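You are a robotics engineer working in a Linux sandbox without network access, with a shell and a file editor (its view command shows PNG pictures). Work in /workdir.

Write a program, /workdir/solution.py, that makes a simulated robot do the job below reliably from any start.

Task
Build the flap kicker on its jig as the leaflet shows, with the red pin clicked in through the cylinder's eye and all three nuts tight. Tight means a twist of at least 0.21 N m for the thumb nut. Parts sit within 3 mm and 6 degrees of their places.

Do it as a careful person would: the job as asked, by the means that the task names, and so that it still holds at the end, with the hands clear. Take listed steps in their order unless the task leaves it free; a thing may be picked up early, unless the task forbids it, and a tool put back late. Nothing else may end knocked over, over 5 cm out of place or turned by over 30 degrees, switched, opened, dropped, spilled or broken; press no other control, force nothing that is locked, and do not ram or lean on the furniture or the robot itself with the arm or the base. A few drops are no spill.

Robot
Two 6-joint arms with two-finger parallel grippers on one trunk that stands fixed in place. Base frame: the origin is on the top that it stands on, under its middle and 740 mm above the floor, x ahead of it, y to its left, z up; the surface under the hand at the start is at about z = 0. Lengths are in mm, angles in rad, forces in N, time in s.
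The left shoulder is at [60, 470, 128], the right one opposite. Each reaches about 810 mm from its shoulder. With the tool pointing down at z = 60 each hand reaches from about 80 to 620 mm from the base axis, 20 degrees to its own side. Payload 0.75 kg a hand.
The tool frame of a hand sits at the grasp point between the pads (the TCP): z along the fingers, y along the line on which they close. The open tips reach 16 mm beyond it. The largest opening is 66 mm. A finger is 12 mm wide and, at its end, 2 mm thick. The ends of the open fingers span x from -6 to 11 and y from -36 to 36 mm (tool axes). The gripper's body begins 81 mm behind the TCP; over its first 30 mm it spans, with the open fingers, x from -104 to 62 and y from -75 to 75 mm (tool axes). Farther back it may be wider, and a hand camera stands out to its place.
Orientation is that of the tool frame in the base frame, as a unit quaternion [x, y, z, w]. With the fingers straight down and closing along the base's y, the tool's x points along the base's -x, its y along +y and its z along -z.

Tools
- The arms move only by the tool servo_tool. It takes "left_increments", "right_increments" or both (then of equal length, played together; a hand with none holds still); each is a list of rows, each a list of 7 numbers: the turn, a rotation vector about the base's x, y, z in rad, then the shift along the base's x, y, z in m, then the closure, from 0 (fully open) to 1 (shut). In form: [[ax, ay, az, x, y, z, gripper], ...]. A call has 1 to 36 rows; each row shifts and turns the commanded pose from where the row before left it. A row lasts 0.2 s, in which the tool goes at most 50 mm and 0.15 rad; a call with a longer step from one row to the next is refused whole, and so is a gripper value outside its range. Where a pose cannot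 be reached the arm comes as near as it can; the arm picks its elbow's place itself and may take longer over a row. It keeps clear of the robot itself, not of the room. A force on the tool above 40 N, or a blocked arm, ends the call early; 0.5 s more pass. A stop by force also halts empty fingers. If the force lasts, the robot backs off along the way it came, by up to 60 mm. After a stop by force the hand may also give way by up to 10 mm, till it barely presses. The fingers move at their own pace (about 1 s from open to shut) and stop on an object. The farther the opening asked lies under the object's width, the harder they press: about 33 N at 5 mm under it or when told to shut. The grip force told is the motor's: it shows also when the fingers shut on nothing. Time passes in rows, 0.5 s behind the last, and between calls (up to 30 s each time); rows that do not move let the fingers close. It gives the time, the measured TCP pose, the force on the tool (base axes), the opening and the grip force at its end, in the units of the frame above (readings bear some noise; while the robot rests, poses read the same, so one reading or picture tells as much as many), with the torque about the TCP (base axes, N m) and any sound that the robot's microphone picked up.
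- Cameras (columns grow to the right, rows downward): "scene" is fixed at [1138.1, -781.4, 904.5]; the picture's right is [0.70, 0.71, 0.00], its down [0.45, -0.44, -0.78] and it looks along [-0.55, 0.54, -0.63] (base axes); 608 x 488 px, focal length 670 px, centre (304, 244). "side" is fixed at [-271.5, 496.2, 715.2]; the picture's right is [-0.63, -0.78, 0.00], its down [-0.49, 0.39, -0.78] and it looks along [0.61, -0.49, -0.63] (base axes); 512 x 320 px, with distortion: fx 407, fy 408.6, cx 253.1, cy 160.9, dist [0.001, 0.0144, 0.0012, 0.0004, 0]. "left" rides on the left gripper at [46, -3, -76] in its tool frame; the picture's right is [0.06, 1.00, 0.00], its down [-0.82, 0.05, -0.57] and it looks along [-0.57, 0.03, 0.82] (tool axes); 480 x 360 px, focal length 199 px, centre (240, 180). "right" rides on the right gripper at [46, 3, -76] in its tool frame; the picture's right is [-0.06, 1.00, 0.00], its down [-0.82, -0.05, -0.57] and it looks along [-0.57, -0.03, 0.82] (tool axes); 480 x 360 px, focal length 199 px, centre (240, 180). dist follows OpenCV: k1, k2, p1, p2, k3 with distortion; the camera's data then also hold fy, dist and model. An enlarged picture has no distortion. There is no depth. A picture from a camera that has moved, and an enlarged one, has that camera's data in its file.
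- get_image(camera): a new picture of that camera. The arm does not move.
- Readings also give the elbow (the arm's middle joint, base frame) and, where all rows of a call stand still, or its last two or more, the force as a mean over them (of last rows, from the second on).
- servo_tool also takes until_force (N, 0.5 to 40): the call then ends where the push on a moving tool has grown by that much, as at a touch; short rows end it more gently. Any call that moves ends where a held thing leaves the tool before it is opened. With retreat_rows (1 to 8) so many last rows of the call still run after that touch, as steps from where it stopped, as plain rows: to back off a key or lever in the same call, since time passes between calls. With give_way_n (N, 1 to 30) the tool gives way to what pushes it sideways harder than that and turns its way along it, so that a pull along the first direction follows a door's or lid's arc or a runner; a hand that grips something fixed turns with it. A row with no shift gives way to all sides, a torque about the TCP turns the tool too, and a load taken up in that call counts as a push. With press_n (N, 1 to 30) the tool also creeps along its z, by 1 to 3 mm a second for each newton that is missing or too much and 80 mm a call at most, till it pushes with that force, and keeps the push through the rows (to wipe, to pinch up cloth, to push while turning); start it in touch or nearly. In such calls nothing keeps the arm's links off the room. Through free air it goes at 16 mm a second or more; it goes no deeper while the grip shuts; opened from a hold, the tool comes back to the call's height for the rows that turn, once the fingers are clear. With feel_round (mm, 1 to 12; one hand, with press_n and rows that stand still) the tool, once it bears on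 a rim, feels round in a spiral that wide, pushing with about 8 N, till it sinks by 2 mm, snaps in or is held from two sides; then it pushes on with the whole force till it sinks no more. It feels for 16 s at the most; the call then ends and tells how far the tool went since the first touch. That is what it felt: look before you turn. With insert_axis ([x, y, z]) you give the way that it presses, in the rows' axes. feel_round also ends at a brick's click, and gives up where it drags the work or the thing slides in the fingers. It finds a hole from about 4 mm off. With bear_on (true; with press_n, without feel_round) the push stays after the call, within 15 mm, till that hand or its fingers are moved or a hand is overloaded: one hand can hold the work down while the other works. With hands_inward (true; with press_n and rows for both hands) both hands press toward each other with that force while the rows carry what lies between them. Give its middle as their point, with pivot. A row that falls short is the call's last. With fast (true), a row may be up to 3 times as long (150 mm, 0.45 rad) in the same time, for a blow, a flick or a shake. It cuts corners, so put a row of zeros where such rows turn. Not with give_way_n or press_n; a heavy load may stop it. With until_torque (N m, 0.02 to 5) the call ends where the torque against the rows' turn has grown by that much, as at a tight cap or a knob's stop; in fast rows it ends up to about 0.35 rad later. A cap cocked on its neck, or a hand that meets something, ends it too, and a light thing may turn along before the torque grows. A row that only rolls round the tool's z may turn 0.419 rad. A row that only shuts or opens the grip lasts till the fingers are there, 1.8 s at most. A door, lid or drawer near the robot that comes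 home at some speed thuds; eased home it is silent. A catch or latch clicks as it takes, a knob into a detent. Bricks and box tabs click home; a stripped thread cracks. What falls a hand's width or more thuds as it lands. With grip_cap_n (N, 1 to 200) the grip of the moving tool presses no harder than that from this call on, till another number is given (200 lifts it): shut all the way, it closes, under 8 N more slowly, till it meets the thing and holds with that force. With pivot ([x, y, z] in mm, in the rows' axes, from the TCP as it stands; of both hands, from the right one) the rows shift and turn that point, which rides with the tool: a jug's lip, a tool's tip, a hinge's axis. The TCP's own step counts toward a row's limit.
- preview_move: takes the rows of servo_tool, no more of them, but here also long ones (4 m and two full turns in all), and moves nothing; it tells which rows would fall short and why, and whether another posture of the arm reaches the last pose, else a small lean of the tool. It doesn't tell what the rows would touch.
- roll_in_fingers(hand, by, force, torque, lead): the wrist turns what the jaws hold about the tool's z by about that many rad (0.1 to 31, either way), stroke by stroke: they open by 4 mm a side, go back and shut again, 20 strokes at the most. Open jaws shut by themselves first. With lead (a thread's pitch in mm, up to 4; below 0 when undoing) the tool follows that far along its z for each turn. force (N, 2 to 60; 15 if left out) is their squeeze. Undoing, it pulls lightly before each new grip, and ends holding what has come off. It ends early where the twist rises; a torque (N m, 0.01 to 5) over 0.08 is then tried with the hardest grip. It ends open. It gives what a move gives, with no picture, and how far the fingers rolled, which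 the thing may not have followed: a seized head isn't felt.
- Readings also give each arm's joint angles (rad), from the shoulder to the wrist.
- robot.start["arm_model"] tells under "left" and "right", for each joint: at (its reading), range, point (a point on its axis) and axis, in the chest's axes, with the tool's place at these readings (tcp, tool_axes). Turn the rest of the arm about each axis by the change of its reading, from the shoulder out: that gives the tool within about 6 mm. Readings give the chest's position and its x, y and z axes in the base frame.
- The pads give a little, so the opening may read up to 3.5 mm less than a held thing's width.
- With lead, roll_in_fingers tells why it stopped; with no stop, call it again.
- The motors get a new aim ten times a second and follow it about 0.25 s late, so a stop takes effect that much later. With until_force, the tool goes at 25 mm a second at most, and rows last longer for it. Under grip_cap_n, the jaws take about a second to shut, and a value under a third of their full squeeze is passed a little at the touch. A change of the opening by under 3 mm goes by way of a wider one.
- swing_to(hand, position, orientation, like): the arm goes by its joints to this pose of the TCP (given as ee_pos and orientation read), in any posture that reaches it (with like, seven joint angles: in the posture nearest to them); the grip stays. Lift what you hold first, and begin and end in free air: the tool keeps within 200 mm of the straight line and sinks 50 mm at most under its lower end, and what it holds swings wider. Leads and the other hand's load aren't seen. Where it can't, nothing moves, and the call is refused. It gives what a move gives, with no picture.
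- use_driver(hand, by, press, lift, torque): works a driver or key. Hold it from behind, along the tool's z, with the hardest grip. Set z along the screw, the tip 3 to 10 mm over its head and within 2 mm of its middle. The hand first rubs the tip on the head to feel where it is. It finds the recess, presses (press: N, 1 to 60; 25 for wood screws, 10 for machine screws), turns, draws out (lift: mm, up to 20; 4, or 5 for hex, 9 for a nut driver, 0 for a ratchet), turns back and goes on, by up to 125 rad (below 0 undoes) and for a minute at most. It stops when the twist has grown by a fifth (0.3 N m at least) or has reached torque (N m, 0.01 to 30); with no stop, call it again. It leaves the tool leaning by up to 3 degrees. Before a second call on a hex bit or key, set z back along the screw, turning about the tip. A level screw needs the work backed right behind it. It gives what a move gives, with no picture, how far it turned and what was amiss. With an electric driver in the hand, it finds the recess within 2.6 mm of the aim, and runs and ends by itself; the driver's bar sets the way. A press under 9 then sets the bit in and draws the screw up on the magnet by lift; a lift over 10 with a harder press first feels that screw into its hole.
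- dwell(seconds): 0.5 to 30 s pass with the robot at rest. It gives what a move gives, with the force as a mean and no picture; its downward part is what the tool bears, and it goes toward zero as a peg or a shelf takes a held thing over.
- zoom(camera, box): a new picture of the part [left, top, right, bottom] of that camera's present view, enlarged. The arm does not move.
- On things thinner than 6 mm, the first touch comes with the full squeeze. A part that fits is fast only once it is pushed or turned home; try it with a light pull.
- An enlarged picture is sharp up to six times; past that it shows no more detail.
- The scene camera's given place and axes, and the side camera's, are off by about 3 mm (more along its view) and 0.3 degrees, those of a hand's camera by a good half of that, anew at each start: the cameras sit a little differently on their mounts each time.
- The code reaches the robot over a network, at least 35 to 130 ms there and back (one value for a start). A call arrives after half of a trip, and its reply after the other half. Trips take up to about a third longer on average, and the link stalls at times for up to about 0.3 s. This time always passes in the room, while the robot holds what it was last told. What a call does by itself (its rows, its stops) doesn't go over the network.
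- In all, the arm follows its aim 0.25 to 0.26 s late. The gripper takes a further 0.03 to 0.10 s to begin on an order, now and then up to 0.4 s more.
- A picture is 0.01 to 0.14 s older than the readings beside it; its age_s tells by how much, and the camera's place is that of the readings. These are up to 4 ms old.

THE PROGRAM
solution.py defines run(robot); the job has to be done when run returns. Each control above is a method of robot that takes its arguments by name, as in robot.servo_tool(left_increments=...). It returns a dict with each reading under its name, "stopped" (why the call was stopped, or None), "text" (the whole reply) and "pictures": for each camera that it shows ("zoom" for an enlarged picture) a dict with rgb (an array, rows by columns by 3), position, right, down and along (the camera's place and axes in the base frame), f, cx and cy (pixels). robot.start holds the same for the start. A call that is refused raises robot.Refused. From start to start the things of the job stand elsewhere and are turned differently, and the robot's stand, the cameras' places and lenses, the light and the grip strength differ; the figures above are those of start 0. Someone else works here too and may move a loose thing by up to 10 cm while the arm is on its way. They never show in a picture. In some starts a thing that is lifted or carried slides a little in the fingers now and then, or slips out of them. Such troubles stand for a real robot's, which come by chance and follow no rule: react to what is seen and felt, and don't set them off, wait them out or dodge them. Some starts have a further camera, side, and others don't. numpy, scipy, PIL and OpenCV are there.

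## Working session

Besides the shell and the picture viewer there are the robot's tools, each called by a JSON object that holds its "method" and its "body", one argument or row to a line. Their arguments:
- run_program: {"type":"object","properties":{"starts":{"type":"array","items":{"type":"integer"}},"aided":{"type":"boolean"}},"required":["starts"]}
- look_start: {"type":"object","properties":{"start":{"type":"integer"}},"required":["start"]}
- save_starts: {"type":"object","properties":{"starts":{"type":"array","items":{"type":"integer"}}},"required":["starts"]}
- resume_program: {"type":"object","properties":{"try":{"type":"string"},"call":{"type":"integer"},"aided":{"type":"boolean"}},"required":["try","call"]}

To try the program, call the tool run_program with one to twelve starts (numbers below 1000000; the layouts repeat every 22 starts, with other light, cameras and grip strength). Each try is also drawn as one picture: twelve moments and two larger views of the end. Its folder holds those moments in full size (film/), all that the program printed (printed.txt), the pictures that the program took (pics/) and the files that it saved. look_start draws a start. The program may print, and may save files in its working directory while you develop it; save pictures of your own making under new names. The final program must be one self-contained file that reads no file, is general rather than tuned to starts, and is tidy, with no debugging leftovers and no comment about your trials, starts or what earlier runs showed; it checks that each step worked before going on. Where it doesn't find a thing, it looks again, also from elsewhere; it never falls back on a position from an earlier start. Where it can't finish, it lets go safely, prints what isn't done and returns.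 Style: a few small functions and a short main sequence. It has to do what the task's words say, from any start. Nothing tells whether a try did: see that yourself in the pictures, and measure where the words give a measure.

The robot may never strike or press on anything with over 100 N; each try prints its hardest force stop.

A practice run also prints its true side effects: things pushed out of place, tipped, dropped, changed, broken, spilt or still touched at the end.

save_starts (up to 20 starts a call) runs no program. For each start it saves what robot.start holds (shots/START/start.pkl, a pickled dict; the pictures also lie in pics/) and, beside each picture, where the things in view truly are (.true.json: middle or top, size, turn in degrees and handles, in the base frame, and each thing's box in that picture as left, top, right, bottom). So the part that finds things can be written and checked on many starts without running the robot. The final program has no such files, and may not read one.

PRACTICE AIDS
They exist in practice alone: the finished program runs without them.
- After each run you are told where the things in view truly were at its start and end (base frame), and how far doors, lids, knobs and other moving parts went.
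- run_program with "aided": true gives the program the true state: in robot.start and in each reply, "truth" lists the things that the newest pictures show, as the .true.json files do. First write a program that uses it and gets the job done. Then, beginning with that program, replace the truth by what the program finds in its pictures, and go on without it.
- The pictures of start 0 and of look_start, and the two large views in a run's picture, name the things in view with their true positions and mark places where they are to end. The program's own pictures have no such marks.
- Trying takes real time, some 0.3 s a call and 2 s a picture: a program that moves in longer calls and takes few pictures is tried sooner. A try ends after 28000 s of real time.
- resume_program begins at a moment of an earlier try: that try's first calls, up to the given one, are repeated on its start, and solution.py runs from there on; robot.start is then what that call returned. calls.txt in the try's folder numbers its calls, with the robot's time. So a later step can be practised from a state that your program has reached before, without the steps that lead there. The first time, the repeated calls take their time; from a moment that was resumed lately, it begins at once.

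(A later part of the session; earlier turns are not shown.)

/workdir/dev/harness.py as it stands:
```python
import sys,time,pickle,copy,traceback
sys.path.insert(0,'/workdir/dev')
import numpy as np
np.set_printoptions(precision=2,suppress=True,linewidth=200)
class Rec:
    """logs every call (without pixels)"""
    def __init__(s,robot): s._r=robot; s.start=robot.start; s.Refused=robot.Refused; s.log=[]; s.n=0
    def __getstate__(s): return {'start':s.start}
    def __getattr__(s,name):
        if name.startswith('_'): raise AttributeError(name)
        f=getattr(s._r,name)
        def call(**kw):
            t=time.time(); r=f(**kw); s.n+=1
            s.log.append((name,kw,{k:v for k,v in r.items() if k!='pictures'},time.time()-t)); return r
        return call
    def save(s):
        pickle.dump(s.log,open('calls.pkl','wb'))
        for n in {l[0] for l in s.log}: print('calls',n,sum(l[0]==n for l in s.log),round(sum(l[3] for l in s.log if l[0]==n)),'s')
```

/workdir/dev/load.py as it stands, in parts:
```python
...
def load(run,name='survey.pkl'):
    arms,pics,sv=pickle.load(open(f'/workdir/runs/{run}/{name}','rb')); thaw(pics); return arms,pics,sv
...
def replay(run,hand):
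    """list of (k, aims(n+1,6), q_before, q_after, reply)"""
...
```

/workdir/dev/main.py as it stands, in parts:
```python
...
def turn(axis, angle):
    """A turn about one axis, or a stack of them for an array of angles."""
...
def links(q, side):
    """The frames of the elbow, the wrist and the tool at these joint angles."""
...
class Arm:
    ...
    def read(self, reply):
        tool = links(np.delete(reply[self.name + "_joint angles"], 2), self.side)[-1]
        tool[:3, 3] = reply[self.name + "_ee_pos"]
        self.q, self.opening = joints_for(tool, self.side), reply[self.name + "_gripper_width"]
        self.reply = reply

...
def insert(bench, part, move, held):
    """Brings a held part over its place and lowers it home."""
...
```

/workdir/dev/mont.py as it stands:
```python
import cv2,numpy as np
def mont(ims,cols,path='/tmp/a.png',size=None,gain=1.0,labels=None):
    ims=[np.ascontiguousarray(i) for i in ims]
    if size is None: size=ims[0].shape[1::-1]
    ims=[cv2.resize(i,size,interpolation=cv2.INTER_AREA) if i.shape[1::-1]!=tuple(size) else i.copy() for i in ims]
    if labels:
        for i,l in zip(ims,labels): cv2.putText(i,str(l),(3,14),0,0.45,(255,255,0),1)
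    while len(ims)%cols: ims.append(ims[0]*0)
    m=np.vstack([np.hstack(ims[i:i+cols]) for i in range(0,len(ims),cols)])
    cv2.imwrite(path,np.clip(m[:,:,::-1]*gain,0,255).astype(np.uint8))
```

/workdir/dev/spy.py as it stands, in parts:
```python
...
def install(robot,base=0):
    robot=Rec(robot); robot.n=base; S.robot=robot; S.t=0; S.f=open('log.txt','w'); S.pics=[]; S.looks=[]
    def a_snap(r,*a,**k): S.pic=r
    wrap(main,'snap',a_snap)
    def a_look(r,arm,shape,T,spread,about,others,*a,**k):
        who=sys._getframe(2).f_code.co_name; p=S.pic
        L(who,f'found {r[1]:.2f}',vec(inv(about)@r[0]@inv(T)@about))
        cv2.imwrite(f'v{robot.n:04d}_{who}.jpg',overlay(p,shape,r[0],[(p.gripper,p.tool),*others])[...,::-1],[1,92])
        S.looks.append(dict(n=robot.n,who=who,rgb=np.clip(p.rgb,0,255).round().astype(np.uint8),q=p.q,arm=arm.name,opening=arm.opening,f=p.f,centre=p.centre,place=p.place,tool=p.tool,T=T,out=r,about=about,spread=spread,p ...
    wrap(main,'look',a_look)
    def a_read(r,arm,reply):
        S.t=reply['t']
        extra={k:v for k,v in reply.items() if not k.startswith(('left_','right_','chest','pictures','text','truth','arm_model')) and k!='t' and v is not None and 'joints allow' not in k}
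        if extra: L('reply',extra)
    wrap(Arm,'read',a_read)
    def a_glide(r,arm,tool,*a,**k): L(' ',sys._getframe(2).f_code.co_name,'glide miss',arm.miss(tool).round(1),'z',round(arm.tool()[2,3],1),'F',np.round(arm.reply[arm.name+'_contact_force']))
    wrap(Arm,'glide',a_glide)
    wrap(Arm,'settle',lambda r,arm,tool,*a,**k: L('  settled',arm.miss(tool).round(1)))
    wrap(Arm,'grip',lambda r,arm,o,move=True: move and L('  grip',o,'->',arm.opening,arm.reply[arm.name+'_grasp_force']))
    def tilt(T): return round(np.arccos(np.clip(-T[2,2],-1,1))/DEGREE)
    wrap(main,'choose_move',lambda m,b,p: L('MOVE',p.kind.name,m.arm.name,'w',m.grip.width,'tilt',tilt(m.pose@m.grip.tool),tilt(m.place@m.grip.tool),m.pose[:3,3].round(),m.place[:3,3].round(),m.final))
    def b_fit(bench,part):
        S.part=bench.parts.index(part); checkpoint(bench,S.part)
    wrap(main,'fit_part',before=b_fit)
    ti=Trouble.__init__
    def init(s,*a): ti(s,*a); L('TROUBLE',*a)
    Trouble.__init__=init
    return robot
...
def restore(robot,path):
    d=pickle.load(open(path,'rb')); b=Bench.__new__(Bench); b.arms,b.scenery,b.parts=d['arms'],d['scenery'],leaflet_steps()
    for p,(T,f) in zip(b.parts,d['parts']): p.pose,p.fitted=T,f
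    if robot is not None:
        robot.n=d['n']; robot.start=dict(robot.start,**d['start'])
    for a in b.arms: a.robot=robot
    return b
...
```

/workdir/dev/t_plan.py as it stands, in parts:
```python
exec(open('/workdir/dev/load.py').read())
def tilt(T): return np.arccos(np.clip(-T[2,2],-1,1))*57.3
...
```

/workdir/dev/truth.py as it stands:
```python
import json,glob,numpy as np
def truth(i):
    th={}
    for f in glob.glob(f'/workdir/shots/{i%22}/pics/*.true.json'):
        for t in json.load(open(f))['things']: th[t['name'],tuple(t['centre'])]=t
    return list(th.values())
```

```bash
cd /workdir
cat runs/015_start3/log.txt | cut -c1-130 | sed 's/glide miss//; s/  */ /g' | grep -v "settle \[" | head -150
```

```text
[47 t90] CHECKPOINT 0
[47 t90] MOVE bush left w 34 tilt 0 0 [ -76. -122. 0.] [ 52. 122. 23.] True
[49 t124] see_loose found 0.96 rot [ 0.02 -0.01 0.11] xyz [ 1.69 -1.07 -0.47]
[50 t125] pick [-0.4 1.7 -9. ] z 45.5 F [ 3. -11. 0.]
[53 t128] settled [-0.4 3.1 -2. ]
[54 t130] grip 0 -> 32.2 32.9
[57 t135] see_held found 0.98 rot [ 0.12 -0.28 0.05] xyz [-0.04 -0.18 -0.31]
[58 t135] see_assembly found 0.89 rot [0. 0.04 0.02] xyz [-0.09 -0.2 0.2 ]
[59 t137] settled [-0.2 -0.2 0.1]
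[60 t138] lower [-0.4 -0.2 0.5] z 53.3 F [ 1. -0. 4.]
[61 t139] lower [-0.4 -0.2 2.5] z 53.3 F [ 0. 0. 10.]
[62 t140] grip 45 -> 45.5 0.1
[63 t142] release [-1.5 1.6 -0.8] z 105.9 F [ 0. 1. -4.]
[63 t142] CHECKPOINT 1
[63 t142] MOVE sleeve right w 19 tilt 20 20 [-199. -326. 0.] [32. 76. 30.] True
[67 t151] see_loose found 0.76 rot [ 0. -0. 0.6] xyz [-2.04 2.84 0.12]
[68 t152] pick [-0.8 0.1 0.3] z 44.4 F [0. 0. 2.]
[71 t155] settled [-0.9 -0.8 -0.8]
[72 t156] grip 0 -> 17.2 33.0
[76 t167] see_held found 0.89 rot [-0.07 -1.21 -0.1 ] xyz [ 0.73 -0.04 -1.19]
[77 t167] see_assembly found 0.94 rot [-0.01 0.13 0.09] xyz [-0.14 -0.05 0.03]
[82 t171] settled [-0.4 -0.7 1.9]
[83 t173] lower [ 0.2 1.8 10.2] z 102.3 F [2. 8. 1.]
[84 t174] insert [-0.4 0.9 5.8] z 115.9 F [ -5. -14. -3.]
[85 t174] see_held found 0.97 rot [ 0.16 -2.95 0.08] xyz [-0.14 0.09 -0.98]
[86 t174] see_assembly found 0.92 rot [-0.02 0.13 0.09] xyz [-0.69 -0.31 0.69]
[90 t178] settled [ 0.1 0.5 -0.4]
[91 t179] lower [-0.3 -0.5 2.1] z 93.7 F [2. 4. 1.]
[92 t181] lower [-0.4 -0.1 5.7] z 86.2 F [ 0. -1. 3.]
[93 t183] insert [-0.4 -1.1 -1.7] z 107.9 F [ 1. 1. -4.]
[94 t183] see_held found 0.91 rot [0.08 1.03 0. ] xyz [0.13 0.02 0.44]
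[95 t183] see_assembly found 0.91 rot [0.01 0.15 0.12] xyz [-0.59 0.05 0.11]
[98 t186] settled [ 0.6 0.1 -0.1]
[99 t187] lower [0.3 0.1 1.3] z 92.8 F [1. 1. 3.]
[100 t188] lower [ 0. -0.2 0.6] z 81.0 F [-1. 1. 2.]
[101 t190] lower [0.1 0. 1.5] z 70.9 F [0. 0. 3.]
[102 t191] lower [-0.2 0.1 3. ] z 61.3 F [-1. 1. 5.]
[103 t193] lower [-0.2 0.3 5. ] z 52.3 F [-0. 1. 8.]
[104 t194] grip 30 -> 30.1 0.0
[105 t196] release [-2. -0.5 -4.1] z 94.0 F [ 5. 13. -0.]
[105 t196] CHECKPOINT 2
[105 t196] MOVE sleeve right w 19 tilt 0 0 [-109. -29. 0.] [ 10. -28. 30.] True
[107 t203] see_loose found 0.71 rot [ 0.02 -0.01 0.02] xyz [-0.67 2.47 0.01]
[108 t204] pick [ 0.3 -1. 0.2] z 47.2 F [1. 0. 3.]
[109 t206] settled [-0.1 -0.4 -0.1]
[110 t207] grip 0 -> 17.8 32.5
[113 t212] see_held found 0.86 rot [-0. 0.2 -0. ] xyz [ 0.41 0.05 -1.88]
[114 t212] see_assembly found 0.80 rot [0.09 0.04 0.09] xyz [0.29 1.24 0.94]
[119 t216] settled [-0.7 -1.5 -3.4]
[120 t218] lower [0.3 0.7 5.5] z 100.6 F [3. 5. 8.]
[121 t219] insert [0.3 0.8 2.9] z 116.0 F [ 1. 1. -4.]
[122 t219] see_held found 0.80 rot [ 0.02 -0.02 0. ] xyz [ 0.17 0.03 -0.44]
[123 t219] see_assembly found 0.79 rot [0.06 0.01 0.02] xyz [ 0.29 0.43 -0.2 ]
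[128 t224] settled [-0.5 0.9 -0.2]
[129 t225] lower [-1.1 0.3 1.2] z 94.7 F [ 0. -1. 2.]
[130 t226] lower [-1.1 0.3 2.2] z 84.7 F [0. 1. 2.]
[131 t228] lower [-0.6 0.3 2.3] z 73.7 F [1. 1. 2.]
[132 t229] lower [-1. 0.4 1.7] z 62.1 F [-0. -1. 2.]
[133 t230] lower [-0.8 0.7 3.7] z 53.0 F [ 2. 5. 10.]
[134 t232] grip 30 -> 29.7 0.1
[135 t233] release [ 0.1 -0.8 -3.7] z 101.6 F [ 1. 2. -3.]
[135 t233] CHECKPOINT 3
[135 t233] MOVE roller right w 36 tilt 5 5 [ -76. -338. 0.] [ 45. -126. 30.] True
[137 t238] see_loose found 0.88 rot [ 0.01 0.01 -1.42] xyz [-1.85 1.44 0.11]
[138 t239] pick [ 0.4 0.1 -0.6] z 45.2 F [2. 1. 2.]
[139 t241] settled [-0.4 0.3 0.4]
[140 t242] grip 0 -> 34.8 33.2
[143 t247] see_held found 0.90 rot [-0.27 -0.35 -0.03] xyz [-1.06 0.07 -0.43]
[144 t247] see_assembly found 0.99 rot [0.05 0. 0.15] xyz [-0.51 1.67 0.22]
[149 t252] settled [-0.5 -0.4 -2.8]
[150 t253] lower [0.7 2.7 5.1] z 100.3 F [1. 1. 3.]
[151 t255] insert [1.3 1.8 2.2] z 115.4 F [ 0. 0. -4.]
[152 t255] see_held found 0.90 rot [-0.07 -0.01 -0.01] xyz [ 0. 0.01 -0.03]
[153 t255] see_assembly found 0.94 rot [0.03 0.01 0.07] xyz [-0.53 1.34 0.19]
[158 t259] settled [-0.9 -0.3 -0.2]
[159 t261] lower [1.1 2.9 5.6] z 100.8 F [1. 0. 4.]
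[160 t262] insert [1. 2.4 2. ] z 115.1 F [ 2. 3. -2.]
[161 t262] see_held found 0.89 rot [-0.01 0.02 -0. ] xyz [-0. -0. 0.01]
[162 t262] see_assembly found 0.95 rot [0.03 0. 0.11] xyz [-0.91 1.37 0.17]
[167 t267] settled [-1.1 -0.8 -0.3]
[168 t269] lower [0.5 1.9 2.6] z 97.7 F [0. 0. 3.]
[169 t270] lower [0.6 1.8 2.3] z 86.4 F [-1. 1. 2.]
[170 t271] lower [0.6 2.1 5.4] z 78.4 F [1. 1. 9.]
[171 t274] insert [-0.2 0. -1.3] z 111.8 F [-0. 1. -4.]
[172 t274] see_held found 0.90 rot [ 0.02 -0.01 0. ] xyz [ 0. -0.01 -0.01]
[173 t274] see_assembly found 0.96 rot [0.05 0.01 0.13] xyz [-0.57 1.32 -0.29]
[176 t277] settled [-0.2 0. -0.1]
[177 t278] lower [-0.3 -0. 0.8] z 95.4 F [0. 1. 2.]
[178 t280] lower [-0.3 0.1 1.2] z 84.8 F [0. 0. 2.]
[179 t281] lower [-0.4 0.1 0.6] z 73.1 F [-0. 1. 2.]
[180 t282] lower [-0.3 0.2 0.4] z 61.9 F [1. 0. 3.]
[181 t284] lower [-0.5 -0.1 3. ] z 53.4 F [1. 1. 9.]
[182 t285] grip 47 -> 47.0 0.2
[183 t287] release [-0.3 -1.6 -2.8] z 102.5 F [-1. 0. -4.]
[183 t287] CHECKPOINT 4
[183 t287] MOVE flap finger right w 17.5 tilt 5 5 [-86. 49. 0.] [ 27. -76. 30.] True
[185 t290] see_loose found 0.90 rot [ 0.01 -0.02 -1.97] xyz [0.59 2.17 0.62]
[186 t292] pick [-0.6 0.9 0. ] z 50.8 F [-0. 0. 3.]
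[187 t293] settled [0.1 0. 0.2]
[188 t294] grip 0 -> 17.7 32.8
[191 t299] see_held found 0.93 rot [ 0.02 -0.94 0.24] xyz [-0.63 -0.05 -3.91]
[192 t299] see_assembly found 0.72 rot [-0.03 -0.02 0.01] xyz [-0.25 -1.52 0.09]
[197 t304] settled [-2. -0.3 -2.4]
[198 t305] lower [0.4 1.5 4.1] z 66.4 F [-1. -2. 4.]
[199 t307] lower [0.4 1.6 4.7] z 56.3 F [-1. -2. 3.]
[200 t308] grip 28.5 -> 28.1 0.1
[201 t310] release [3.5 0.1 2.1] z 112.7 F [ 1. 1. -4.]
[201 t310] CHECKPOINT 5
[201 t310] MOVE cylinder right w 26 tilt 13 13 [ 116. -187. 0.] [13. 30. 29.] True
[203 t313] see_loose found 0.75 rot [0.06 0. 0.33] xyz [-1.65 -1.17 0.37]
[204 t315] pick [-0.3 0.9 0.4] z 47.5 F [1. 0. 2.]
[205 t316] settled [ 0. 0.3 -1.4]
[206 t317] grip 0 -> 24.5 32.9
[209 t323] see_held found 0.76 rot [ 0.17 -0.37 0.01] xyz [-0.49 0.09 1.66]
[210 t323] see_assembly found 0.47 rot [ 0.01 -0. 0.01] xyz [-0.26 -0.23 0.17]
[215 t328] settled [ 0.2 0.1 -0.8]
[216 t329] lower [1.9 2.8 4.9] z 66.5 F [4. 5. 5.]
[217 t331] insert [ 1. 1.1 -1.4] z 78.3 F [ 1. 0. -6.]
[218 t331] see_held found 0.76 rot [-0.44 4.62 -0.25] xyz [-0.11 -0.02 0.05]
[219 t331] see_assembly found 0.65 rot [-0. -0.01 -0.01] xyz [-0.35 -0.46 0.14]
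[224 t335] settled [ 0.8 -0.3 -2.1]
[225 t337] lower [1.9 0.8 6.3] z 68.0 F [2. 1. 3.]
[226 t338] insert [ 0.3 -0.3 -2.5] z 77.2 F [ 1. 0. -6.]
[227 t338] see_held found 0.74 rot [ 0.03 3. -0.1 ] xyz [ 0.14 0.04 -0.06]
[228 t338] see_assembly found 0.54 rot [ 0.01 -0. 0. ] xyz [-0.33 -0.28 0.3 ]
[233 t343] settled [ 0.5 1.3 -3.2]
[234 t344] lower [ 1.5 -2. -2.3] z 59.6 F [4. 6. 0.]
[235 t346] lower [ 2.1 -1.5 2.3] z 54.1 F [5. 5. 4.]
[236 t347] grip 37 -> 37.6 0.1
[237 t349] release [ 0.1 -0.9 -0.2] z 105.1 F [ 0. 1. -3.]
[237 t349] CHECKPOINT 6
[237 t349] MOVE top plate left w 57 tilt 0 0 [130. 196. 18.] [ 0. 0. 56.] True
[241 t359] see_loose found 1.00 rot [-0.01 -0. -0.09] xyz [ 0.7 -0.54 -0.37]
[242 t360] pick [ 1.8 -2.3 2.6] z 57.7 F [ 2. -0. 3.]
[244 t363] settled [-0. -0.2 -0.3]
[245 t364] grip 0 -> 57.7 33.1
[248 t370] see_held found 0.69 rot [ 0.37 -1.21 -0.48] xyz [-0.7 -0.25 1.27]
[249 t370] see_assembly found 0.54 rot [-0.03 0. -0.04] xyz [ 0.38 -0.18 0.34]
[250 t372] settled [-0.1 0.4 0.6]
[251 t373] lower [ 0.3 -0.3 -0.7] z 87.3 F [ 0. -1. -0.]
[252 t374] lower [ 0.2 -0.2 -0.5] z 78.4 F [ 2. -2. 0.]
[253 t376] lower [ 0.2 -1.1 0.9] z 70.7 F [ 2. -1. 2.]
[254 t377] grip 66 -> 66.0 0.1
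[255 t379] release [-0.5 1. -2.8] z 122.5 F [ 0. 1. -4.]
[255 t379] CHECKPOINT 7
[255 t379] MOVE pin left w 18 tilt 38 45 [ 67. 409. 9.] [13. 30. 64.] True
[257 t386] see_loose found 0.45 rot [-0. 0. 2.71] xyz [ 3.85 -2.11 -0.2 ]
[258 t388] pick [0.8 0.4 0.3] z 34.6 F [1. 1. 2.]
[259 t389] settled [ 0.3 0.1 -0.1]
[260 t391] grip 0 -> 15.9 32.9
```

```bash
cd /workdir; cat > dev/t_j.py <<'E'
exec(open('/workdir/dev/load.py').read())
run,hand,a,b=sys.argv[1],sys.argv[2],int(sys.argv[3]),int(sys.argv[4])
f=lambda v:' '.join(f'{x*1000:6.1f}' for x in v)
for k,A,q0,q,r in replay(run,hand):
    if a<=k+1<=b: print(k+1,f'{len(A)-1:2d}','dAim',f(A[-1]-A[0]),'| dq',f(q-q0),'| aim-q',f(A[-1]-q))
E
python3 dev/t_j.py 015_start3 right 140 182; python3 dev/t_j.py 015_start3 left 47 61
```

```text
140  2 dAim    0.0    0.0    0.0    0.0    0.0   -0.0 | dq    1.4    5.2   -0.8   -2.1    0.6    5.5 | aim-q   -4.7   -2.7   -3.3    3.4    0.4   -5.1
141  5 dAim    1.6 -111.1  -64.1   -1.4  150.7    5.6 | dq   -2.1  -97.2  -52.8    1.8  149.1   -1.0 | aim-q   -1.0  -16.6  -14.5    0.3    2.0    1.4
142 15 dAim   36.6  689.2 -1126.8    1.1  466.6    2.1 | dq   36.4  679.3 -1136.2    0.1  464.8    8.3 | aim-q   -0.8   -6.7   -5.2    1.2    3.7   -4.7
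145  3 dAim    5.3   -0.4   38.7   -6.0  -39.3   -2.6 | dq    2.3    1.1   40.1   -1.9  -38.2    0.3 | aim-q    2.2   -8.2   -6.5   -2.9    2.6   -7.7
146  1 dAim    2.1   -1.1   -1.0   -0.8   -0.8   -2.1 | dq    1.3    3.3    2.0   -2.1    4.7   -0.8 | aim-q    3.0  -12.6   -9.5   -1.6   -2.8   -8.9
147  1 dAim    0.8   -2.4   -1.7    0.5   -2.9   -1.1 | dq    1.0   -1.0    0.9    0.1   -5.0    1.0 | aim-q    2.8  -14.0  -12.1   -1.3   -0.8  -11.0
148  1 dAim    0.3   -1.9   -2.2    0.4   -0.4   -1.6 | dq    1.8    2.1   -3.6   -0.0    3.6   -0.1 | aim-q    1.4  -18.0  -10.7   -0.8   -4.7  -12.5
149  1 dAim   -0.6   -3.0   -0.3    0.4   -2.2   -1.5 | dq   -0.3   -0.4    0.4   -0.0   -4.0   -0.3 | aim-q    1.1  -20.6  -11.5   -0.3   -2.9  -13.7
150  4 dAim   -0.4    7.1   24.2    0.4  -34.8   -1.1 | dq    0.6    0.4   12.0    1.9  -31.3   -8.4 | aim-q    0.2  -13.8    0.7   -1.8   -6.4   -6.4
151  5 dAim   -0.1  -34.3  -47.9    0.0   54.2   -0.4 | dq   -0.8   -9.4  -35.9   -2.9   50.2    1.3 | aim-q    0.9  -38.7  -11.3    1.2   -2.4   -8.0
154  2 dAim   -0.1   24.6   23.0   -1.5  -19.4    1.8 | dq    0.7   -2.1   23.8    0.9  -29.6   -3.3 | aim-q    0.2  -12.0  -12.1   -1.2    7.8   -2.9
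155  1 dAim   -1.0    4.1   -0.8   -0.3    7.4    6.6 | dq   -0.2   -0.5    1.9   -0.0    5.6   -0.2 | aim-q   -0.6   -7.4  -14.9   -1.5    9.6    3.8
156  1 dAim   -0.6    3.2   -1.6   -0.2    2.5    4.8 | dq    0.3    6.3   -1.6   -1.0   10.3    5.4 | aim-q   -1.6  -10.5  -14.9   -0.7    1.7    3.3
157  1 dAim   -0.8    0.0   -0.8    0.3   -2.7    2.1 | dq    0.1    0.1   -0.4    0.0   -1.8    2.1 | aim-q   -2.4  -10.6  -15.3   -0.4    0.8    3.3
158  1 dAim   -0.8   -0.0   -0.6    0.3   -1.8    1.1 | dq   -0.0    0.5   -1.2    0.0   -0.3   -0.0 | aim-q   -3.2  -11.1  -14.7   -0.1   -0.7    4.4
159  5 dAim   -0.8    9.6   24.7    0.3  -36.3    1.4 | dq   -0.6    4.6   12.3    1.0  -34.8    1.3 | aim-q   -3.4   -6.0   -2.2   -0.8   -2.1    4.4
160  5 dAim   -0.1  -34.3  -47.9    0.0   54.2   -0.4 | dq    0.1   -7.4  -36.2   -0.9   50.5    5.1 | aim-q   -3.6  -32.9  -14.0    0.1    1.6   -1.2
163  2 dAim    0.1   22.8   25.8   -0.2  -21.0   -0.3 | dq    0.2   -2.1   23.0    0.8  -22.9   -1.8 | aim-q   -3.6   -8.0  -11.2   -1.0    3.5    0.3
164  1 dAim   -0.8    2.0    2.5   -0.4    1.7   -2.1 | dq   -0.2    3.2   -2.2   -1.0    4.0   -0.2 | aim-q   -4.2   -9.2   -6.5   -0.4    1.2   -1.6
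165  1 dAim   -0.5   -0.2    2.9    0.2   -0.8   -1.4 | dq    0.3    0.6    4.8    0.0   -5.4    0.2 | aim-q   -4.9  -10.0   -8.5   -0.2    5.8   -3.3
166  1 dAim   -0.6   -0.5    0.5    0.2    1.9   -1.5 | dq   -0.3   -3.0    5.4   -0.0    4.6   -0.4 | aim-q   -5.2   -7.4  -13.4   -0.0    3.1   -4.5
167  1 dAim   -0.5    1.0   -2.3    0.2   -0.4   -1.4 | dq   -0.2    0.1   -0.1    1.2   -0.1    1.8 | aim-q   -5.5   -6.5  -15.6   -1.0    2.8   -7.6
168  5 dAim   -0.3   10.9   22.5   -0.4  -35.0   -1.9 | dq    0.3   13.4    8.7   -0.2  -29.0   -1.6 | aim-q   -6.1   -8.9   -1.9   -1.3   -3.2   -7.9
169  4 dAim    0.0   10.3   21.0   -0.0  -31.3    0.3 | dq   -0.4   10.1   22.2   -0.0  -32.2   -2.4 | aim-q   -5.7   -8.7   -3.0   -1.3   -2.3   -5.2
170  4 dAim    0.0   11.4   19.4   -0.0  -30.8    0.3 | dq    0.5    8.9   12.8    0.0  -21.8   -0.4 | aim-q   -6.1   -6.2    3.6   -1.3  -11.3   -4.5
171 11 dAim   -0.1  -56.1  -88.2    0.1  116.3   -1.0 | dq   -1.2  -34.8  -57.0    0.1   94.8    0.8 | aim-q   -5.1  -27.5  -27.7   -1.3   10.3   -6.2
174  2 dAim   -0.3   26.2   21.9    0.5  -19.8   -0.6 | dq   -0.5    5.5    1.4    1.9  -11.8   -0.4 | aim-q   -4.9   -6.7   -7.2   -2.8    2.3   -6.5
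175  1 dAim    0.2    0.5    4.3   -1.5   -0.6   -0.8 | dq    1.2    0.3    4.7   -1.9   -2.1    1.2 | aim-q   -5.9   -6.6   -7.6   -2.4    3.7   -8.4
176  1 dAim   -0.5    0.2    0.8   -0.1    0.6   -1.1 | dq   -0.7    0.1    2.4   -0.1    0.5   -0.7 | aim-q   -5.7   -6.5   -9.2   -2.4    3.8   -8.9
177  4 dAim   -0.1   10.1   24.2   -0.1  -34.3   -0.5 | dq    0.3    8.8   23.5    0.0  -32.3    0.4 | aim-q   -6.1   -5.1   -8.5   -2.5    1.8   -9.8
178  4 dAim    0.0   10.3   21.0   -0.0  -31.3    0.3 | dq    0.0    8.7   22.0    0.0  -32.7   -0.0 | aim-q   -6.1   -3.5   -9.5   -2.6    3.2   -9.5
179  4 dAim    0.0   11.4   19.3   -0.0  -30.8    0.3 | dq    0.2   13.5   18.3    0.0  -29.8    0.2 | aim-q   -6.2   -5.6   -8.5   -2.6    2.2   -9.4
180  4 dAim    0.0   12.5   17.8   -0.0  -30.2    0.3 | dq    0.1   10.8   20.9    0.0  -34.7   -2.1 | aim-q   -6.2   -3.9  -11.6   -2.7    6.7   -7.1
181  4 dAim    0.0   13.5   16.2   -0.1  -29.7    0.3 | dq   -0.1   11.1   11.4   -0.1  -19.5   -1.9 | aim-q   -6.2   -1.6   -6.7   -2.7   -3.5   -5.0
182  2 dAim    0.0    0.0    0.0    0.0    0.0    0.0 | dq   -0.6    3.3    4.7   -0.0   -7.0   -0.8 | aim-q   -5.5   -4.9  -11.4   -2.7    3.5   -4.2
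48 23 dAim  743.3 1558.5 -875.0  111.7 -508.5  277.4 | dq  753.2 1580.4 -880.8  107.2 -490.6  285.4 | aim-q    4.7  -21.8    2.7   -1.4  -13.3    9.4
50  4 dAim  -20.8  -20.6   98.2    1.2 -109.0   -8.5 | dq  -12.1  -14.7  107.3    0.1 -125.7    3.9 | aim-q   -4.0  -27.8   -6.4   -0.2    3.3   -3.1
51  4 dAim   -0.3   12.2   29.9    0.8  -48.1   -8.7 | dq    0.1   -0.8   23.5    1.0  -40.8   -9.0 | aim-q   -4.3  -14.7   -0.0   -0.4   -4.0   -2.8
52  1 dAim   -0.3    7.9    0.5    0.1   -1.6   -2.4 | dq   -0.5   -1.0   12.2    0.0  -15.3   -2.5 | aim-q   -4.1   -5.9  -11.8   -0.3    9.7   -2.6
53  1 dAim    0.0    6.1   -5.8    0.1    6.5   -0.4 | dq   -0.4   10.7   -1.9   -0.0   16.2   -0.4 | aim-q   -3.6  -10.5  -15.7   -0.2   -0.0   -2.7
54  2 dAim    0.0    0.0    0.0    0.0    0.0    0.0 | dq    0.1    1.2   -2.2   -1.0    1.1    0.1 | aim-q   -3.7  -11.7  -13.5    0.8   -1.1   -2.8
55  5 dAim   -0.1  -44.0  -79.4   -1.1  101.1    0.2 | dq    0.2   -5.5  -79.5    0.0  102.9    0.3 | aim-q   -4.0  -50.2  -13.4   -0.3   -2.9   -2.9
56 16 dAim -471.3 -607.1  981.9    1.7 -376.9 -1270.7 | dq -471.3 -644.8  965.7    0.9 -372.9 -1270.4 | aim-q   -4.0  -12.5    2.8    0.5   -6.9   -3.3
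59  3 dAim   10.7   43.7   28.5   -7.1  -46.2   27.4 | dq    4.3   39.5   34.4   -6.9  -54.9   22.1 | aim-q    2.4   -8.3   -3.1    0.3    1.8    2.0
60  5 dAim   -1.4   22.2   13.1    1.9  -30.3   -3.8 | dq    0.7   21.1   13.0   -1.1  -29.1   -1.2 | aim-q    0.2   -7.2   -3.1    3.3    0.5   -0.5
61  1 dAim   -0.0    3.3    2.7   -0.0   -6.0    0.0 | dq    0.0    0.0    0.0    0.0    0.0    0.0 | aim-q    0.2   -3.9   -0.4    3.3   -5.5   -0.5
```

```bash
cd /workdir; cat > dev/t_j2.py <<'E'
exec(open('/workdir/dev/load.py').read())
def torq(q,side):
    # gravity torque proxies (horizontal levers)
    a1=q[1]; a2=q[1]+q[2]; e=59.55*np.cos(a1)+300*np.sin(a1); w=300*np.sin(a2)
    T=links(q,side)[-1]; r=(turn(Z,side*q[0])@T)[0,2]*200
    return e/300,w/300,r/200
for run in sys.argv[1:]:
  for hand in('left','right'):
    side=1 if hand=='left' else -1; R=replay(run,hand); out=[]
    for j in range(6):
        F=[];y=[]
        for k,A,q0,q,r in R:
            if r[hand+'_grasp_force']>5 and abs(r[hand+'_contact_force'][2])>3.5 : continue
            if r['stopped']: continue
            d=np.diff(A[:,j]); 
            if len(d)<2: continue
            h=np.sign(d[-1]); n=0
            for x in d[::-1]:
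                if x*h<0: break
                n+=abs(x)
            if n<(0.06 if j==1 else 0.02) : continue
            e,w,t=torq(q,side); g=[0,1.0*e+0.6*w+0.12*t,0.6*w+0.12*t,0,t,0][j]
            F.append([1,h,g,g*h] if j in(1,2) else [1,h,g,0] if j==4 else [1,h,0,0]); y.append((A[-1,j]-q[j])*1000)
        F=np.array(F);y=np.array(y)
        if len(y)<8: continue
        c=np.linalg.lstsq(F,y,rcond=None)[0]; out.append(f'j{j} n{len(y)} {c.round(1)} sd {np.std(y-F@c):.1f}')
    print(run,hand,' '.join(out).replace('  ',' ').replace('  ',' '))
E
python3 dev/t_j2.py 015_start0 015_start2 015_start3 012_start5 012_start6 012_start8
```

```text
015_start0 left j0 n12 [-0.5 5.9 0. 0. ] sd 4.2 j1 n11 [ -3.5 2.1 -11.2 7.2] sd 2.9 j2 n12 [ 30.5 -11.4 -74.1 38.4] sd 6.0 j3 n11 [-0. 5.6 0. 0. ] sd 4.1 j4 n12 [ 1.8 2.4 -8.9 0. ] sd 3.2 j5 n12 [1.2 7.1 0. 0. ] sd 6.3
015_start0 right j0 n13 [-1.2 3.2 0. 0. ] sd 2.0 j1 n14 [ -2.5 3.6 -15.1 4.9] sd 4.4 j2 n27 [ 36.2 -28.9 -78.6 67.3] sd 7.2 j3 n14 [1.3 4.2 0. 0. ] sd 3.0 j4 n26 [ -1.6 2.3 -10.5 0. ] sd 5.4 j5 n14 [1.1 5. 0. 0. ] sd 4.1
015_start2 left j0 n10 [-0.6 4.2 0. 0. ] sd 3.1 j1 n11 [ -2.7 1.5 -14.9 10.2] sd 3.0 j2 n12 [ 74.3 -65. -145. 129. ] sd 2.9 j3 n11 [0.5 2.6 0. 0. ] sd 3.6 j4 n11 [-2.5 2.5 -0.2 0. ] sd 2.8 j5 n12 [-0.1 5.3 0. 0. ] sd 2.6
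015_start2 right j0 n19 [-0.5 4.6 0. 0. ] sd 2.2 j1 n28 [ -3.4 4.2 -14.5 6.3] sd 2.8 j2 n55 [-11.4 23.3 4.7 -28.7] sd 4.3 j3 n20 [0.9 2.4 0. 0. ] sd 3.4 j4 n63 [-0. 2.5 -5.7 0. ] sd 4.1 j5 n23 [0.9 4.5 0. 0. ] sd 3.1
015_start3 left j0 n17 [0. 6. 0. 0.] sd 3.0 j1 n19 [ 2.4 7.9 -20.8 1.5] sd 2.9 j2 n31 [-34.6 35.2 47.5 -49.8] sd 5.1 j3 n16 [-0.1 4.1 0. 0. ] sd 3.9 j4 n35 [-0.7 1.4 -6.2 0. ] sd 4.6 j5 n25 [0.7 7.2 0. 0. ] sd 3.5
015_start3 right j0 n20 [-2. 3.2 0. 0. ] sd 2.8 j1 n25 [ 0.3 3.4 -14.7 7. ] sd 3.7 j2 n66 [ 10.8 -2.5 -44.5 16. ] sd 6.6 j3 n19 [-1.6 4.1 0. 0. ] sd 3.4 j4 n69 [ 2.6 2.8 -12.2 0. ] sd 4.7 j5 n26 [0.9 4.2 0. 0. ] sd 3.2
012_start5 left j0 n17 [71. 25.3 0. 0. ] sd 72.0 j1 n12 [-28.3 -86.8 -15.8 111.7] sd 39.5 j2 n22 [ 187.5 770.1 -296.2 -1266.4] sd 58.5 j3 n18 [-65.5 -6.4 0. 0. ] sd 26.9 j4 n17 [ -0.7 -8.2 -74.9 0. ] sd 49.0 j5 n15 [-124.1 41.3 0.  0. ] sd 35.1
012_start5 right j0 n15 [-1. 8. 0. 0.] sd 6.3 j1 n10 [-3.3 4.9 -7.8 1.3] sd 6.4 j2 n22 [ 11.5 -30.5 -31.3 63.4] sd 6.4 j3 n18 [-0.2 4.2 0. 0. ] sd 3.6 j4 n18 [-2.6 1.6 3.5 0. ] sd 3.7 j5 n18 [1.3 1.8 0. 0. ] sd 6.5
012_start6 left j0 n16 [-3.1 3.5 0. 0. ] sd 4.3 j1 n12 [-7.5 0. -4.1 0. ] sd 6.6 j2 n22 [ 24.7 0. -53.2 0. ] sd 8.3 j3 n16 [-0.7 1.1 0. 0. ] sd 3.0 j4 n17 [-1.6 2.8 -0.6 0. ] sd 4.3 j5 n16 [-1. 6.2 0. 0. ] sd 6.4
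012_start6 right j0 n13 [-2. 3.3 0. 0. ] sd 3.5 j1 n11 [-2.1 -4.9 -9.3 22.9] sd 7.5 j2 n21 [ 31.9 20.4 -76.3 -16.7] sd 8.3 j3 n17 [-1.5 3.5 0. 0. ] sd 3.3 j4 n16 [ 0.6 1.4 -4.4 0. ] sd 4.8 j5 n20 [0.1 5.3 0. 0. ] sd 6.4
012_start8 left j0 n16 [-1.6 0. 0. 0. ] sd 5.6 j1 n11 [-15.8 0. 5.4 0. ] sd 8.0 j2 n21 [-10.8 0. 4.3 0. ] sd 10.2 j3 n17 [1.4 0.6 0. 0. ] sd 3.2 j4 n16 [-0.1 3. -7.4 0. ] sd 3.2 j5 n19 [ 0.4 -0.6 0. 0. ] sd 5.0
012_start8 right j0 n14 [1.9 5. 0. 0. ] sd 10.6 j1 n11 [-7.4 8.8 0.3 6.6] sd 3.2 j2 n21 [ -0.6 6.7 -15.5 3.8] sd 8.9 j3 n17 [1.6 4.7 0. 0. ] sd 4.7 j4 n15 [-1.1 2.5 -5.7 0. ] sd 4.6 j5 n14 [3.9 6.6 0. 0. ] sd 10.9
```

```bash
cd /workdir; cat > dev/lg.sh <<'E'
#!/bin/bash
# lg.sh run from to
awk -v a=$2 -v b=$3 '{n=substr($1,2)+0; if(n>=a&&n<=b)print}' /workdir/runs/$1/log.txt | cut -c1-${4:-150} | sed 's/glide miss//; s/  */ /g; s/\[ /[/g' | grep -v "settle \["
E
chmod +x dev/lg.sh; dev/lg.sh 015_start3 260 290; echo; dev/lg.sh 015_start0 64 100; echo;  dev/lg.sh 015_start2 176 190
```

```text
[260 t391] grip 0 -> 15.9 32.9
[263 t398] see_held found 0.90 rot [0.08 0.76 -0.1 ] xyz [0.17 -0.15 -0.61]
[264 t398] see_assembly found 0.75 rot [0.04 -0.12 -0.06] xyz [-0.32 0.78 -0.29]
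[269 t403] settled [0.6 0.1 -1.5]
[270 t404] lower [-0. -0.5 3.5] z 125.0 F [-0. -2. 2.]
[271 t406] lower [-0.1 -0.7 4.7] z 112.5 F [2. -1. 4.]
[272 t408] insert [-1.1 1. -0.3] z 139.1 F [-0. 1. -4.]
[273 t408] see_held found 0.93 rot [0.12 -0.55 -0.12] xyz [0.05 -0.01 -0.04]
[274 t408] see_assembly found 0.70 rot [-0.07 -0.06 -0.03] xyz [-0.67 0.67 -0.11]
[276 t410] settled [-0.5 -0.1 0.6]
[277 t411] lower [-0.1 -0.7 0.6] z 122.4 F [-0. -2. 3.]
[278 t413] lower [0.1 -0.7 3. ] z 111.1 F [-1. -1. 5.]
[279 t414] lower [0.6 -0.5 7.1] z 101.5 F [-0. -0. 8.]
[280 t417] insert [0.1 2.1 -3.7] z 136.0 F [0. 1. -4.]
[281 t417] see_held found 0.93 rot [0.42 -0.05 -0.42] xyz [0.02 -0.02 0.06]
[282 t417] see_assembly found 0.74 rot [-0.06 -0.02 -0.09] xyz [-0.65 0.63 -0.73]
[283 t418] settled [0.3 0.4 -0.7]
[284 t420] lower [0.5 0. 1.1] z 122.3 F [0. -2. 2.]
[285 t422] lower [0.7 -0.1 3.4] z 110.9 F [-0. -1. 5.]
[286 t423] lower [1.1 -0.6 8.6] z 102.5 F [-2. -0. 11.]
[287 t426] insert [0.8 1.8 -2.4] z 136.7 F [-0. 1. -4.]
[288 t426] see_held found 0.92 rot [-0.18 0.42 0.19] xyz [-0.03 0.04 0. ]
[289 t426] see_assembly found 0.77 rot [-0.1 -0.04 -0.11] xyz [-0.33 0.24 -0.43]

[65 t143] settled [-0.4 -1.2 -0.8]
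[66 t145] lower [0.4 -0.3 1.6] z 54.2 F [1. 2. 1.]
[67 t146] lower [1. 0. 3.] z 53.6 F [4. 10. 7.]
[68 t147] grip 45 -> 45.2 0.0
[69 t148] release [0.4 -0.9 -3.5] z 101.7 F [1. -0. -3.]
[69 t148] CHECKPOINT 1
[69 t148] MOVE sleeve right w 19 tilt 5 5 [193. -96. 0.] [32. 76. 30.] True
[71 t153] see_loose found 0.55 rot [0.01 -0.01 0. ] xyz [0.39 0.1 0.08]
[72 t154] pick [1.8 -0.3 -0.6] z 46.6 F [1. 1. 3.]
[73 t156] settled [0. -0.5 -0.1]
[74 t157] grip 0 -> 17.3 33.3
[77 t163] see_held found 0.86 rot [-0.13 -0.07 0.01] xyz [0.08 -0.31 -1.88]
[78 t163] see_assembly found 0.95 rot [0. -0.05 -0.05] xyz [-0.54 -0.63 -0.23]
[83 t168] settled [-1. -0.9 -1. ]
[84 t169] lower [1.6 3. 5.8] z 100.0 F [-3. -6. 13.]
[85 t170] insert [0.5 0.5 -11.3] z 100.9 F [-1. -3. -4.]
[86 t170] see_held found 0.87 rot [0.23 8.7 -0.05] xyz [0.16 -0.05 -0.66]
[87 t170] see_assembly found 0.89 rot [0.01 -0.02 -0.03] xyz [-0.08 -0.3 -1.07]
[92 t176] settled [1.2 -1.6 -1.2]
[93 t177] lower [0.8 0.8 7.2] z 100.2 F [0. 1. 12.]
[94 t178] insert [-0.1 0.9 -0.1] z 110.9 F [-2. -1. -4.]
[95 t178] see_held found 0.86 rot [-0.01 0.61 -0. ] xyz [0.07 -0.03 -0.08]
[96 t178] see_assembly found 0.94 rot [-0.01 0.01 -0.01] xyz [-0.3 -0.4 -0.49]

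[176 t301] lower [0. -0.4 -0.1] z 60.8 F [0. -0. 2.]
[177 t302] lower [0.4 0. 3.2] z 53.5 F [-0. 1. 7.]
[178 t303] grip 18.7 -> 18.2 0.1
[179 t305] release [-1.2 -0.9 -0.3] z 105.1 F [0. -1. -4.]
[179 t305] CHECKPOINT 5
[179 t305] MOVE cylinder right w 26 tilt 0 0 [140. -295. 0.] [13. 30. 29.] True
[181 t309] see_loose found 0.72 rot [-0.03 0. -0.5 ] xyz [1.24 -1.21 0.16]
[182 t311] pick [0.9 0.2 1.2] z 48.4 F [-1. 2. 3.]
[183 t313] settled [0.5 -0.9 -0.2]
[184 t314] grip 0 -> 25.1 22.8
[186 t317] reply {'stopped': 'stopped in row 1 (right hand): the held thing left the tool; the commanded pose is now the measured one', 'stopped in ro
[186 t317] TROUBLE the right arm was stopped: stopped in row 1 (right hand): the held thing left the tool; the commanded pose is now the measured one
```

```bash
cd /workdir; python3 - <<'E'
import pickle,numpy as np
L=pickle.load(open('runs/015_start2/calls.pkl','rb'))
for n,kw,r,t in L[182:187]:
    print(n,len(kw.get('right_increments',[])),r['t'],r['right_ee_pos'],r['right_gripper_width'],r['right_grasp_force'],r['right_contact_force'])
print([l for l in L[185][2]['text'].splitlines() if not l.startswith(('left','right','chest'))])
print(np.array(L[185][1]['right_increments'])[:3].round(4))
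E
python3 - <<'E'
import sys; sys.path.insert(0,'/workdir/dev')
import cv2,numpy as np,glob
fs=['015_start0/v0071_see_loose','015_start0/v0077_see_held','015_start0/v0078_see_assembly','015_start3/v0248_see_held','015_start3/v0249_see_assembly','015_start3/v0257_see_loose','015_start3/v0263_see_held','015_start3/v0264_see_assembly','015_start3/v0209_see_held']
ims=[cv2.imread(f'/workdir/runs/{f}.jpg') for f in fs]
cv2.imwrite('/tmp/m.png',np.vstack([np.hstack(ims[i:i+3]) for i in(0,3,6)]))
E
```

```text
servo_tool 4 312.6 [361.6, -431.0, 24.3] 41.1 0.0 [-0.3, 0.0, 2.8]
servo_tool 2 314.1 [361.6, -430.5, 23.9] 25.1 22.8 [0.7, 1.1, 3.4]
servo_tool 5 315.7 [360.6, -432.1, 58.8] 0.0 0.0 [-0.4, 1.0, -4.5]
servo_tool 19 316.7 [361.7, -431.6, 60.2] 0.0 13.8 [0.8, 0.2, 0.6]
['t: 316.7', 'stopped in row 1 (right hand): the held thing left the tool; the commanded pose is now the measured one']
[[ 5.00e-04  5.00e-04  7.80e-03  5.00e-04  3.00e-04  9.60e-03  1.00e+00]
 [-1.90e-03 -4.00e-04 -3.70e-03  1.00e-04 -4.00e-04  2.24e-02  1.00e+00]
 [-2.60e-03 -3.00e-04  1.80e-02 -7.00e-04  4.60e-03  2.81e-02  1.00e+00]]
```

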